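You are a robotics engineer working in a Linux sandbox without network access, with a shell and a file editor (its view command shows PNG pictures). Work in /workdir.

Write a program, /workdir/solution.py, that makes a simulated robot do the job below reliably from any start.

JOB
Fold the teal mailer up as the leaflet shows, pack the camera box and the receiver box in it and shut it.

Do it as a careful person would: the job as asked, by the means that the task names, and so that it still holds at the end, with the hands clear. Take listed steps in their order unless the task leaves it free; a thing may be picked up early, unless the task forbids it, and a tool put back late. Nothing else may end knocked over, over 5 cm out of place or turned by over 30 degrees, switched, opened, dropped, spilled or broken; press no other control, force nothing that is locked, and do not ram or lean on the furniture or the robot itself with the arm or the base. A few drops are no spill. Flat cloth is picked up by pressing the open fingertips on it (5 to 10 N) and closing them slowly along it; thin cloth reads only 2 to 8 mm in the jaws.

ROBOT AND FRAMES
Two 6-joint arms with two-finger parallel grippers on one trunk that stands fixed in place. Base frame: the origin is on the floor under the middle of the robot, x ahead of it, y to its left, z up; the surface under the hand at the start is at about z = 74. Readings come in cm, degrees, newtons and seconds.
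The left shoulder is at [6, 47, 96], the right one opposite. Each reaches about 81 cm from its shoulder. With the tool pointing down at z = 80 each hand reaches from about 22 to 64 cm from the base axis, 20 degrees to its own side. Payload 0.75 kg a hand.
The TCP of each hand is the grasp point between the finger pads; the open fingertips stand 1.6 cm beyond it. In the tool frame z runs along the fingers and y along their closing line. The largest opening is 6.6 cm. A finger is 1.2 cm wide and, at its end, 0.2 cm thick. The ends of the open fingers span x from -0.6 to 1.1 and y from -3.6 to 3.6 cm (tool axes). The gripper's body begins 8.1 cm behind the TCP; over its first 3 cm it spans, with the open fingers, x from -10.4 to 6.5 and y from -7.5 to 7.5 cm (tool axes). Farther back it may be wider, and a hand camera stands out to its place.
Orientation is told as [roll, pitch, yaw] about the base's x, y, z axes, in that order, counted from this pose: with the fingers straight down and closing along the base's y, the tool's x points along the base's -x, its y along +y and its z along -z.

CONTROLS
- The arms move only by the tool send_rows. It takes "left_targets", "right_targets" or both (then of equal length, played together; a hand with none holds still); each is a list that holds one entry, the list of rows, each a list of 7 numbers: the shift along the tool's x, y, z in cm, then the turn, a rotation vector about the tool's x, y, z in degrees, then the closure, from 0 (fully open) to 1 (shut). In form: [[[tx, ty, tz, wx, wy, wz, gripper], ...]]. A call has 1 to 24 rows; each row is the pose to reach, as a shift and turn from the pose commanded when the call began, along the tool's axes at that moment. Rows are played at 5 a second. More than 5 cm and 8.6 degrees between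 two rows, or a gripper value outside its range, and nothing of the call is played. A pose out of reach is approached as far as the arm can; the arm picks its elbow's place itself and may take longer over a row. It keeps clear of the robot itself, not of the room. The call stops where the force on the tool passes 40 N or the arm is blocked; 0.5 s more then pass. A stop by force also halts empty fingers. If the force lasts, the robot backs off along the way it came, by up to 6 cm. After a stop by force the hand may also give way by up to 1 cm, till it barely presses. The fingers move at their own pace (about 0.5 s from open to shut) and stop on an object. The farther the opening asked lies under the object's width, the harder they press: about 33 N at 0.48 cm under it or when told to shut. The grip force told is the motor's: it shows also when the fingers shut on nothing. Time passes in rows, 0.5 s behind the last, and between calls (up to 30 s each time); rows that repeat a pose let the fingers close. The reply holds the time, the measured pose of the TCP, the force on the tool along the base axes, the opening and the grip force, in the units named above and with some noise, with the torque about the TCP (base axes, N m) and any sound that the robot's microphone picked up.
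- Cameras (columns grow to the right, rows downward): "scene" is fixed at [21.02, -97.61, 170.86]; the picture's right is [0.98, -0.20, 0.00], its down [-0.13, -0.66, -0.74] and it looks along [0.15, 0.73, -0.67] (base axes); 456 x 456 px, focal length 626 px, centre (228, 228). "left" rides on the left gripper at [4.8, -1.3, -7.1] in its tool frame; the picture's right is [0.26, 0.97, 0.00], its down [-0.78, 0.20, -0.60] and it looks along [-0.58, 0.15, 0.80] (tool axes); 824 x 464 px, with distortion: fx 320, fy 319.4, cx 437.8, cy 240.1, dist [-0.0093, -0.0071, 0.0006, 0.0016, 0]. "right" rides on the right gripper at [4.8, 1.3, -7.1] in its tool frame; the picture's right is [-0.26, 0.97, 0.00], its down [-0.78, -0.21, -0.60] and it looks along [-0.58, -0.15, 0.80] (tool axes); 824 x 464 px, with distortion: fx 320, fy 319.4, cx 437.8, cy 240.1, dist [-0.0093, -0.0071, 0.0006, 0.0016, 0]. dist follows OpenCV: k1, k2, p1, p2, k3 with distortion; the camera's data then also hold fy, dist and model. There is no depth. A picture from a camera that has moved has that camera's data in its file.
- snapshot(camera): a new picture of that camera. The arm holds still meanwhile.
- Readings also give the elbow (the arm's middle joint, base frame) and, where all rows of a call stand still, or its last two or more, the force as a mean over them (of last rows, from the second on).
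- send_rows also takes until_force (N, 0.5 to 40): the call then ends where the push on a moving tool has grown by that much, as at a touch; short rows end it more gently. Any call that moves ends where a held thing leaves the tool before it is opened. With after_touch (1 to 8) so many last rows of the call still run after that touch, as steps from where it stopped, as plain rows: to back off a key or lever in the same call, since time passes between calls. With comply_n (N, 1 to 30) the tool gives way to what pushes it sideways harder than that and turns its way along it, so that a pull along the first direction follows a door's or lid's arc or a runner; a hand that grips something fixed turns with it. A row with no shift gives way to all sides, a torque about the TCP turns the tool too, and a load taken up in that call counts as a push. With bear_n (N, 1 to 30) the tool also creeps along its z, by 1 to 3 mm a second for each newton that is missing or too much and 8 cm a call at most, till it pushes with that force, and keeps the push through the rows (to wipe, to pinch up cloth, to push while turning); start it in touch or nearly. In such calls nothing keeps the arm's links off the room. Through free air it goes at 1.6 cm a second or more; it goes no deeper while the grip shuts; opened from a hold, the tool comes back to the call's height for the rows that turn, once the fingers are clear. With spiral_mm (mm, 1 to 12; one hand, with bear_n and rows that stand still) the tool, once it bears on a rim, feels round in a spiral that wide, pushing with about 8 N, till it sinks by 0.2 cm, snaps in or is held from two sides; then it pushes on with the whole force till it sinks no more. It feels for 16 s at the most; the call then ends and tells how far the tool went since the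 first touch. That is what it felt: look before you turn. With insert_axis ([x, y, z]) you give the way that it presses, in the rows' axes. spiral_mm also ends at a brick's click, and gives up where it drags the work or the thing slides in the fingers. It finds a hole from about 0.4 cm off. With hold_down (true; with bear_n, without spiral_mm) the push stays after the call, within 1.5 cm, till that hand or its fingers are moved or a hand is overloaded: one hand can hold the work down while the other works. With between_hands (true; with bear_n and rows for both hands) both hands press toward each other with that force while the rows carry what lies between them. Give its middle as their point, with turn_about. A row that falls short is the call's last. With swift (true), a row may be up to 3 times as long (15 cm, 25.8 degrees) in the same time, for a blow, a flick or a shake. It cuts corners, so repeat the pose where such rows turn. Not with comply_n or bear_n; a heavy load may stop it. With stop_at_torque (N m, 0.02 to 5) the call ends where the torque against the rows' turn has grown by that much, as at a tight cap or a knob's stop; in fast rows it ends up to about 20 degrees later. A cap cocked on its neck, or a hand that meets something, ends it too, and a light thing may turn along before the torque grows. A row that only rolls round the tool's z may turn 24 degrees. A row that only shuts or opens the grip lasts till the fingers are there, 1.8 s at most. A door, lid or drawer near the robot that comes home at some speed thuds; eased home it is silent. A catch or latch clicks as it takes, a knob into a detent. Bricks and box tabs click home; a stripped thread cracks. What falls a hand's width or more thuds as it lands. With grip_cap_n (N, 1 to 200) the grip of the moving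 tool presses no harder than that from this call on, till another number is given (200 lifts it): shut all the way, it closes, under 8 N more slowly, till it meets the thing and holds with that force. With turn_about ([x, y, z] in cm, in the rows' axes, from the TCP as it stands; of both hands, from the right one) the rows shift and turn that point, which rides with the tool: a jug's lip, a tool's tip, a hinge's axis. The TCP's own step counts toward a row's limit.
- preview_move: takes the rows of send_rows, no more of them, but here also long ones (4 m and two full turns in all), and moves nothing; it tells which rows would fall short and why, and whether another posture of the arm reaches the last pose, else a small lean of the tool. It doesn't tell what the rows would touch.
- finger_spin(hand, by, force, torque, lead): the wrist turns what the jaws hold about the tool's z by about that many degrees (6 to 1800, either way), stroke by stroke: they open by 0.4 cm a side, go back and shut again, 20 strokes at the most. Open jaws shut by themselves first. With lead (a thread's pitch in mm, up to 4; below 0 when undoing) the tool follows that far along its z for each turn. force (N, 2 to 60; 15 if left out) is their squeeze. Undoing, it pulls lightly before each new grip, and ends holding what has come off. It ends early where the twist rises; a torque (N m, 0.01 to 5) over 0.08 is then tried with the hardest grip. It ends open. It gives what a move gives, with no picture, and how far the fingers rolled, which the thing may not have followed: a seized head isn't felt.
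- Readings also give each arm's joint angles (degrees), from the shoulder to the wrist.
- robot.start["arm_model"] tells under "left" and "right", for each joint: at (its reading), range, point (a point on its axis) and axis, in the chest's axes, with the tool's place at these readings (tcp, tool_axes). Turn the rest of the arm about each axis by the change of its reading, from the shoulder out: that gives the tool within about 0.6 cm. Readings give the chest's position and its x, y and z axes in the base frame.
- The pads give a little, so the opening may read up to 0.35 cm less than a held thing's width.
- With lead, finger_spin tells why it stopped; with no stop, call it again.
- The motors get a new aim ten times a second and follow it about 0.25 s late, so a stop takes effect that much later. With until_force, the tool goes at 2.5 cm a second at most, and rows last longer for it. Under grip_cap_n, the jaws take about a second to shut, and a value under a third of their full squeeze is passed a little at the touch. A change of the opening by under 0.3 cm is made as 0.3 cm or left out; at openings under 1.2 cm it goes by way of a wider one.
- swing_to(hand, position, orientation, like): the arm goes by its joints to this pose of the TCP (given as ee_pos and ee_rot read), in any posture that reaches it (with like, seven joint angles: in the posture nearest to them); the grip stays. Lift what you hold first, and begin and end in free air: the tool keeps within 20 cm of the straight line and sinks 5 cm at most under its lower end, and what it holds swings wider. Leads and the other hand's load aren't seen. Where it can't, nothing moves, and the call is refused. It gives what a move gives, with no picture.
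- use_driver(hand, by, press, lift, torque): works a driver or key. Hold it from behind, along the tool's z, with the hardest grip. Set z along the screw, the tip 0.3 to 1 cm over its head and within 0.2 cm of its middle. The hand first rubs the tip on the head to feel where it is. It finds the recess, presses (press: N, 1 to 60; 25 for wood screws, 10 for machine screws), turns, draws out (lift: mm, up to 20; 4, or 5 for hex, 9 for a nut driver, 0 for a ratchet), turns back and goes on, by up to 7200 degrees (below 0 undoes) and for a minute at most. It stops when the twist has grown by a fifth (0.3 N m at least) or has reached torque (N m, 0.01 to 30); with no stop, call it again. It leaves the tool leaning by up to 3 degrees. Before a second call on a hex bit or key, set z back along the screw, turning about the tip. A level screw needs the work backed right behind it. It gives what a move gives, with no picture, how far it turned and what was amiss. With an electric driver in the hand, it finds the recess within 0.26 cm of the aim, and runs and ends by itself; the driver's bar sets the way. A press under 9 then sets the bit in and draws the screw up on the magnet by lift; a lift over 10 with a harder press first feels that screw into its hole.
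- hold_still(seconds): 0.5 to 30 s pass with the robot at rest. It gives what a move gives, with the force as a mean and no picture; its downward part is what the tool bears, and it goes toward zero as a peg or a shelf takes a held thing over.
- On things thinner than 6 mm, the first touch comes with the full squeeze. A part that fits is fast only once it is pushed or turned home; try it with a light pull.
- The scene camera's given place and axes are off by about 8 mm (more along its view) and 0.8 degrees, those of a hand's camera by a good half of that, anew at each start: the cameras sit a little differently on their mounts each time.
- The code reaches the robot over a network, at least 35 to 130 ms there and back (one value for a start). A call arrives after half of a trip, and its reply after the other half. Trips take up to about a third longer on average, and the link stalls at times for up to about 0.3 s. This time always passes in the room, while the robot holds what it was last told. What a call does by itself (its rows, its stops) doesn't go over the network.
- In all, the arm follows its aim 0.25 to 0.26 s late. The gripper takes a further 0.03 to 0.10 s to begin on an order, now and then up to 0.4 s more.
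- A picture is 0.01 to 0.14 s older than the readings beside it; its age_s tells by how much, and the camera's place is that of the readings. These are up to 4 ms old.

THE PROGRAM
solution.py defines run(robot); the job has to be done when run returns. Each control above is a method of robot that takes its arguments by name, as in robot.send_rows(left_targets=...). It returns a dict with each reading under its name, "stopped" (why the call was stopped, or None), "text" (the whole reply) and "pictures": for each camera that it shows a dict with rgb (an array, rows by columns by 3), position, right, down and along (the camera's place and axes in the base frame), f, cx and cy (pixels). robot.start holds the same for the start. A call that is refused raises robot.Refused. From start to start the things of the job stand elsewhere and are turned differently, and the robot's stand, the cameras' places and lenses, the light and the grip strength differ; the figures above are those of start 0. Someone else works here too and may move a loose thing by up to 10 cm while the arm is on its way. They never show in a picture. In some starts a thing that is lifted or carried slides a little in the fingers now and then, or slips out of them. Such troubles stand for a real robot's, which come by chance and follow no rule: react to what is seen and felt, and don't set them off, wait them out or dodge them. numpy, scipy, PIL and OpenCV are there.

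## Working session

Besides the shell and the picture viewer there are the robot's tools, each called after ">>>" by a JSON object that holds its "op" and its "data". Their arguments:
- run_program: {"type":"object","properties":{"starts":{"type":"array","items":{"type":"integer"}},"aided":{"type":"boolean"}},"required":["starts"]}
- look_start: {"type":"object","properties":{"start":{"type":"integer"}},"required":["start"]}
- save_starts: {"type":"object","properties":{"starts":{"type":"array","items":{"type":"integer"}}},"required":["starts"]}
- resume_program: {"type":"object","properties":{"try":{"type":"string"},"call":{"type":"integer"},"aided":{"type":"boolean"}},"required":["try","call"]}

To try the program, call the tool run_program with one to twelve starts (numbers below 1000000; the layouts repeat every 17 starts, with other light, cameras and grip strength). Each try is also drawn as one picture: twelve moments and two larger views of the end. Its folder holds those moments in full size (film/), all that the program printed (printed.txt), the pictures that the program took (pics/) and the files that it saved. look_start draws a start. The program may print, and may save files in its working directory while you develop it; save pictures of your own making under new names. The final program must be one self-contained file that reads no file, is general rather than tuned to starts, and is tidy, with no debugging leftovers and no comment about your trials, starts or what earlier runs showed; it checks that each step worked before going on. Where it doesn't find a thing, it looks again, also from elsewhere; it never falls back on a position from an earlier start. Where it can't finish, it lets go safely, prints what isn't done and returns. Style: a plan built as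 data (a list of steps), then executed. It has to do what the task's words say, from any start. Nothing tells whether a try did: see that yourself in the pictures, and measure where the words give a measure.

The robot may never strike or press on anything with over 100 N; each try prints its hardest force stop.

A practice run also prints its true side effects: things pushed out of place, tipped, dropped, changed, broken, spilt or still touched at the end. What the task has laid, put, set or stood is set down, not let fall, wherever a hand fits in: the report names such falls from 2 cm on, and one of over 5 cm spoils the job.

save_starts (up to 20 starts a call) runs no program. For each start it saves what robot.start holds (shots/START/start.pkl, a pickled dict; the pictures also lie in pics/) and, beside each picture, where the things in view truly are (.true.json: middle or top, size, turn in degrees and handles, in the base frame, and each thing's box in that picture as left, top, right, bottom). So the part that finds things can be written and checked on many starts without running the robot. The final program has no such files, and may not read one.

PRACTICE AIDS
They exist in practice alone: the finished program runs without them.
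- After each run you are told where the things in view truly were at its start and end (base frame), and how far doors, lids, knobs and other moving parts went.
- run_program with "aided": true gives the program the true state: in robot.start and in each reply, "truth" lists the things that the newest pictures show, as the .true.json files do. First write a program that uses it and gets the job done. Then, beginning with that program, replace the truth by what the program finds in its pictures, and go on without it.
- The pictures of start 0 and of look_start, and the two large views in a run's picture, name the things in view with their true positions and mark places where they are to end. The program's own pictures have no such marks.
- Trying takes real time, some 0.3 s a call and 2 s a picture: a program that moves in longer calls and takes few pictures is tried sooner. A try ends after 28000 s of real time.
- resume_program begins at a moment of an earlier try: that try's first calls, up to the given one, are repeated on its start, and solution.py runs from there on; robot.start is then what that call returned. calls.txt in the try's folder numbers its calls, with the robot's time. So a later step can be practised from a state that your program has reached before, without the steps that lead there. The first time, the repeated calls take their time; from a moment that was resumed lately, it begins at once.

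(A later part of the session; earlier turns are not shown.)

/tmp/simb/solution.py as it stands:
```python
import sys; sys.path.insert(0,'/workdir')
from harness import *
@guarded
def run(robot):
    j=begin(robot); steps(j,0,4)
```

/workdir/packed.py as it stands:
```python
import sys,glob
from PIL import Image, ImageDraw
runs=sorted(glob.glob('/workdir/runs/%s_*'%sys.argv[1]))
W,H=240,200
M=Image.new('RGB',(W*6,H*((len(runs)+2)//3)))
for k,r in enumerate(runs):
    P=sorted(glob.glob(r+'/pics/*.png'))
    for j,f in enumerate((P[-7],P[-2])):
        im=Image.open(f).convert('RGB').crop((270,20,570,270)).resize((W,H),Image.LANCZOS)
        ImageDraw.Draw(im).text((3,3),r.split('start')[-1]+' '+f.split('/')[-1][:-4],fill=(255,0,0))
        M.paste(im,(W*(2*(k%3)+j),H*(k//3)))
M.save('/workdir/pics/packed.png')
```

View /workdir/pics/packed.png

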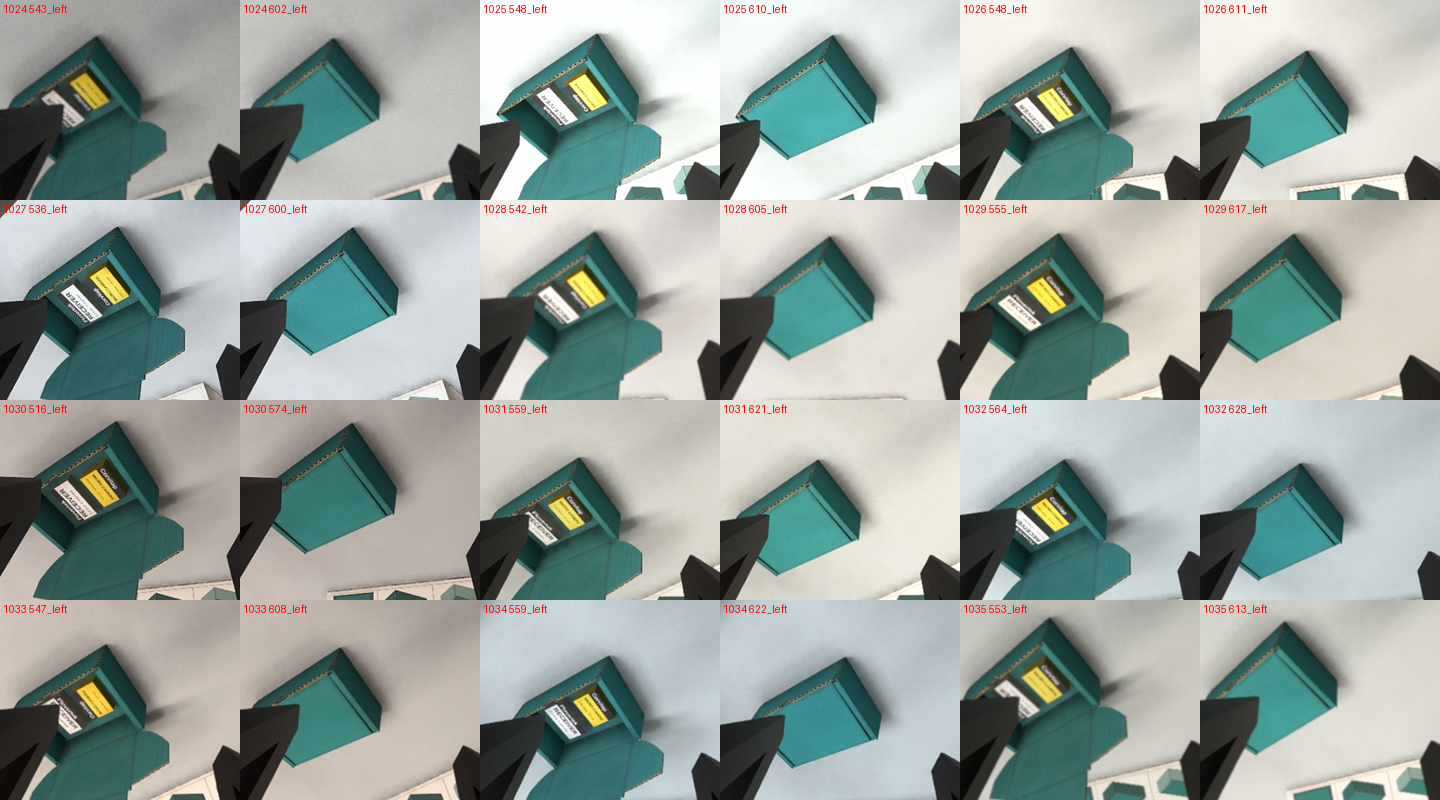

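```bash
cd /workdir && python3 packed.py 116 && cp pics/packed.png pics/packed116.png; grep -n -i -E "truth|trial|start [0-9]|run [0-9]|debug|todo|pickle|earlier|open\(|print\(" solution.py; grep -n "^ *#" solution.py | cut -c1-150 | head -70; python3 -m pyflakes solution.py 2>&1 | head; sed -n 1,5p solution.py
```

```text
263:                    print("The holding hand was jolted, and takes hold again.")
1502:                print("Trouble at '%s': %s." % (step.what, trouble))
1540:            print("Not done: %s." % "; ".join(left.what for left in PLAN[index:]))
1542:    print("The mailer is folded, packed and shut.")
28:# ---------------------------------------------------------------------------------- geometry
95:# -------------------------------------------------------------------------------------- arms
106:# A goal for a hand: the tool's point `tip` goes to `point`, with these axes and this opening,
107:# while the hand pushes with the force `push`.
323:# ------------------------------------------------------------------------------ the mailer
336:# A panel of the flat blank: its parent, a point on its crease, the crease's axis, its outline.
430:# ------------------------------------------------------------------------------------ vision
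513:# Edge samples of the mailer matched in a picture: their panels, their points in the flat blank,
514:# the pixels where they were found and the edges' normals there.
680:# ------------------------------------------------------------------------- moving and looking
682:# Joint angles for either arm: out of the way, over the mailer, and the poses that it is surveyed from.
828:# ------------------------------------------------------------------------------------ folding
830:# The ends of the tray, by the sign of their X.
833:# For raising a wall by its ear: the fingers' slant on the ear, and the ear's angle at each angle of the wall.
839:# How the hand stands at each angle of the panel that it works on.
846:# Where and how a hand pins the mailer: x, y and the tool's axes.
1112:# ------------------------------------------------------------------------------------ packing
1114:# A box to pack: the hand on its side, its length, width and height, how far to that side it goes,
1115:# and the print on its top as rectangles (x0, x1, y0, y1, brightness against the table, yellowness).
1126:# The share of a box's print that must be seen to take it for the box, and the share that ends the search for it.
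1129:# Places (x, y, yaw) on the left, mirrored for the right: where a hand looks for its box from, and where it parks it.
1294:# ----------------------------------------------------------------------------------- shutting
1404:# ----------------------------------------------------------------------------------- the plan
1507:# A step: what it does, the method that does it, and the panels that a failed attempt leaves loose,
1508:# each with the angle that it most likely springs back to.
python3.13: No module named pyflakes
"""Fold the teal mailer, pack the camera box and the receiver box in it and shut it.

Lengths are in cm, angles in degrees, forces in newtons.  The mailer frame has its origin on the
table under the middle of the mailer's floor, X toward the lid, Y to the left and Z up.
"""
```

View /workdir/runs/126_start1034/film.png

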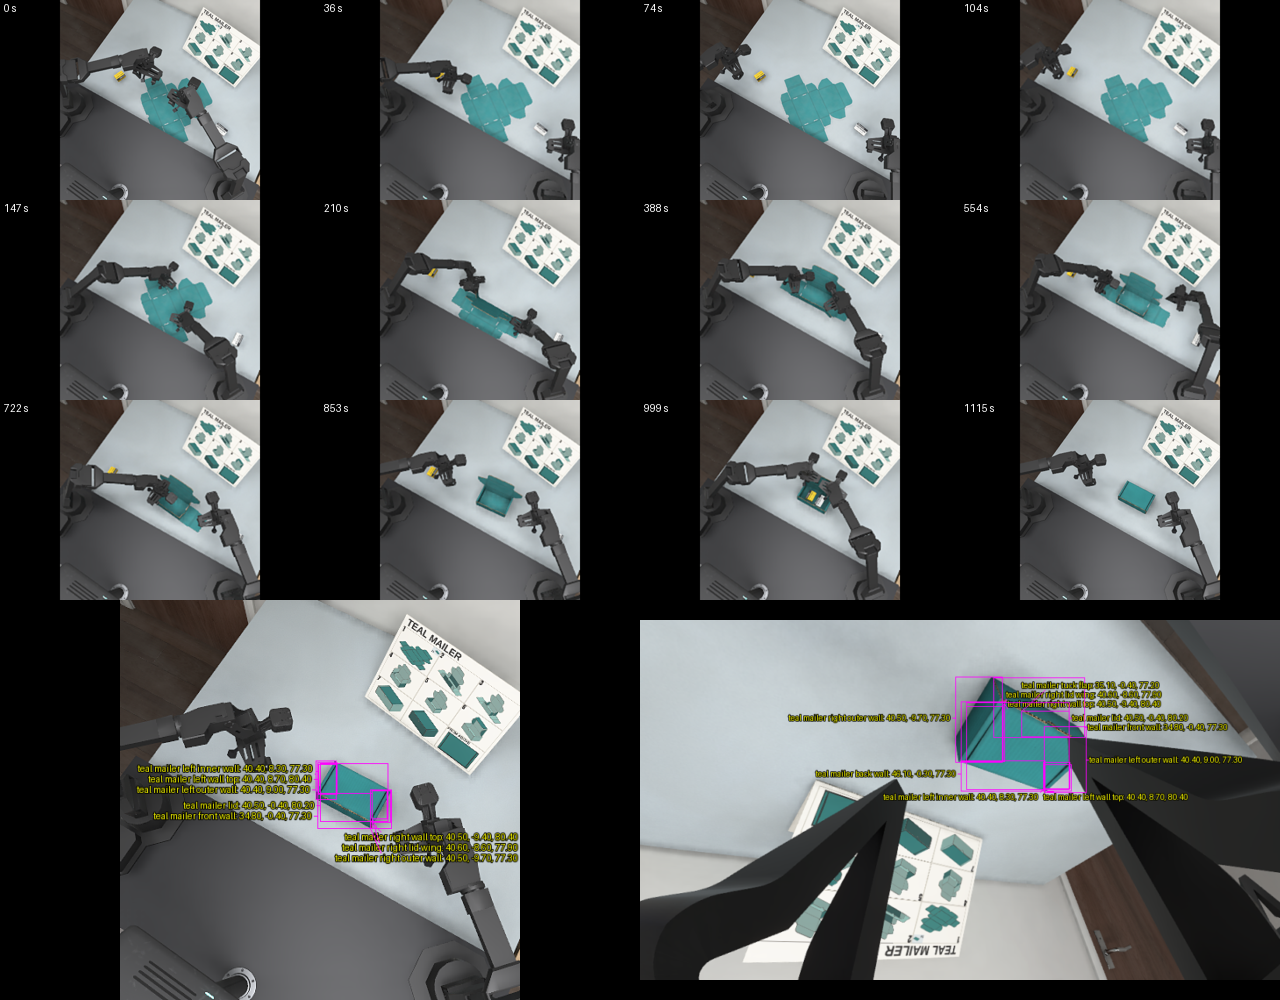

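View /workdir/pics/packed116.png

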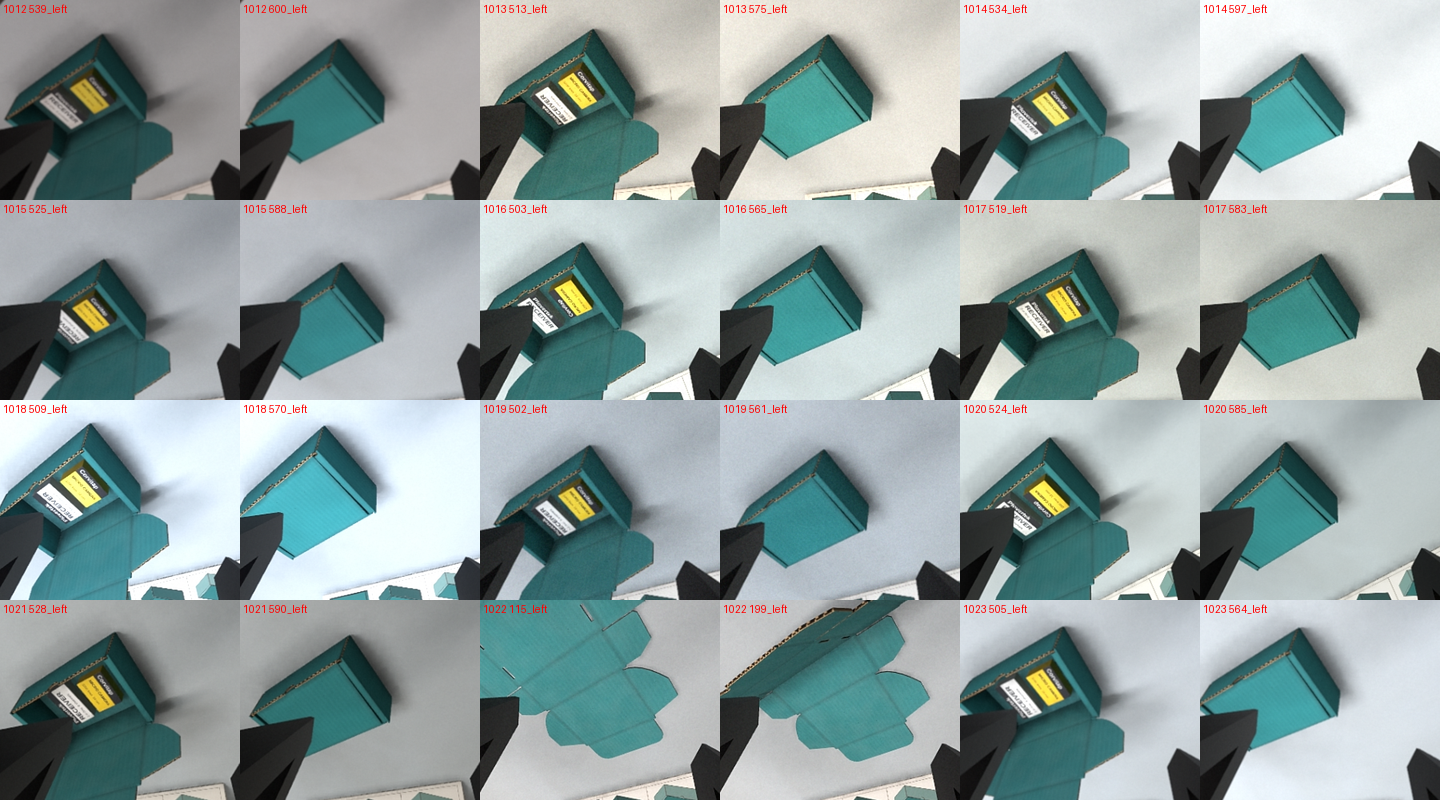

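```bash
cd /workdir; ls runs | head -4; wc -l runs/001_*/calls.txt runs/001_*/solution.py; head -c 600 runs/001_*/solution.py; echo; python3 - <<'E'
import ast; ast.parse(open('/workdir/solution.py').read()); print('ok')
E
cmp solution.py runs/126_start1035/solution.py && echo "solution.py is the file that was tried"; cat runs/113_*/printed.txt | sort | uniq -c
```

```text
002_start13
003_start13
004_start13
005_start13
0 total

ok
solution.py is the file that was tried
     12 The mailer is folded, packed and shut.
      1 Trouble at 'fold the front wall up': a move was cut short: stopped in row 2 (right hand): the force on the tool passed its limit at 40 N (the readings are from after the stop); the commanded pose is now the measured one.
      1 Trouble at 'pack the camera box': a box is not in the jaws.wc: 'runs/001_*/calls.txt': No such file or directory
wc: 'runs/001_*/solution.py': No such file or directory
head: cannot open 'runs/001_*/solution.py' for reading: No such file or directory
```

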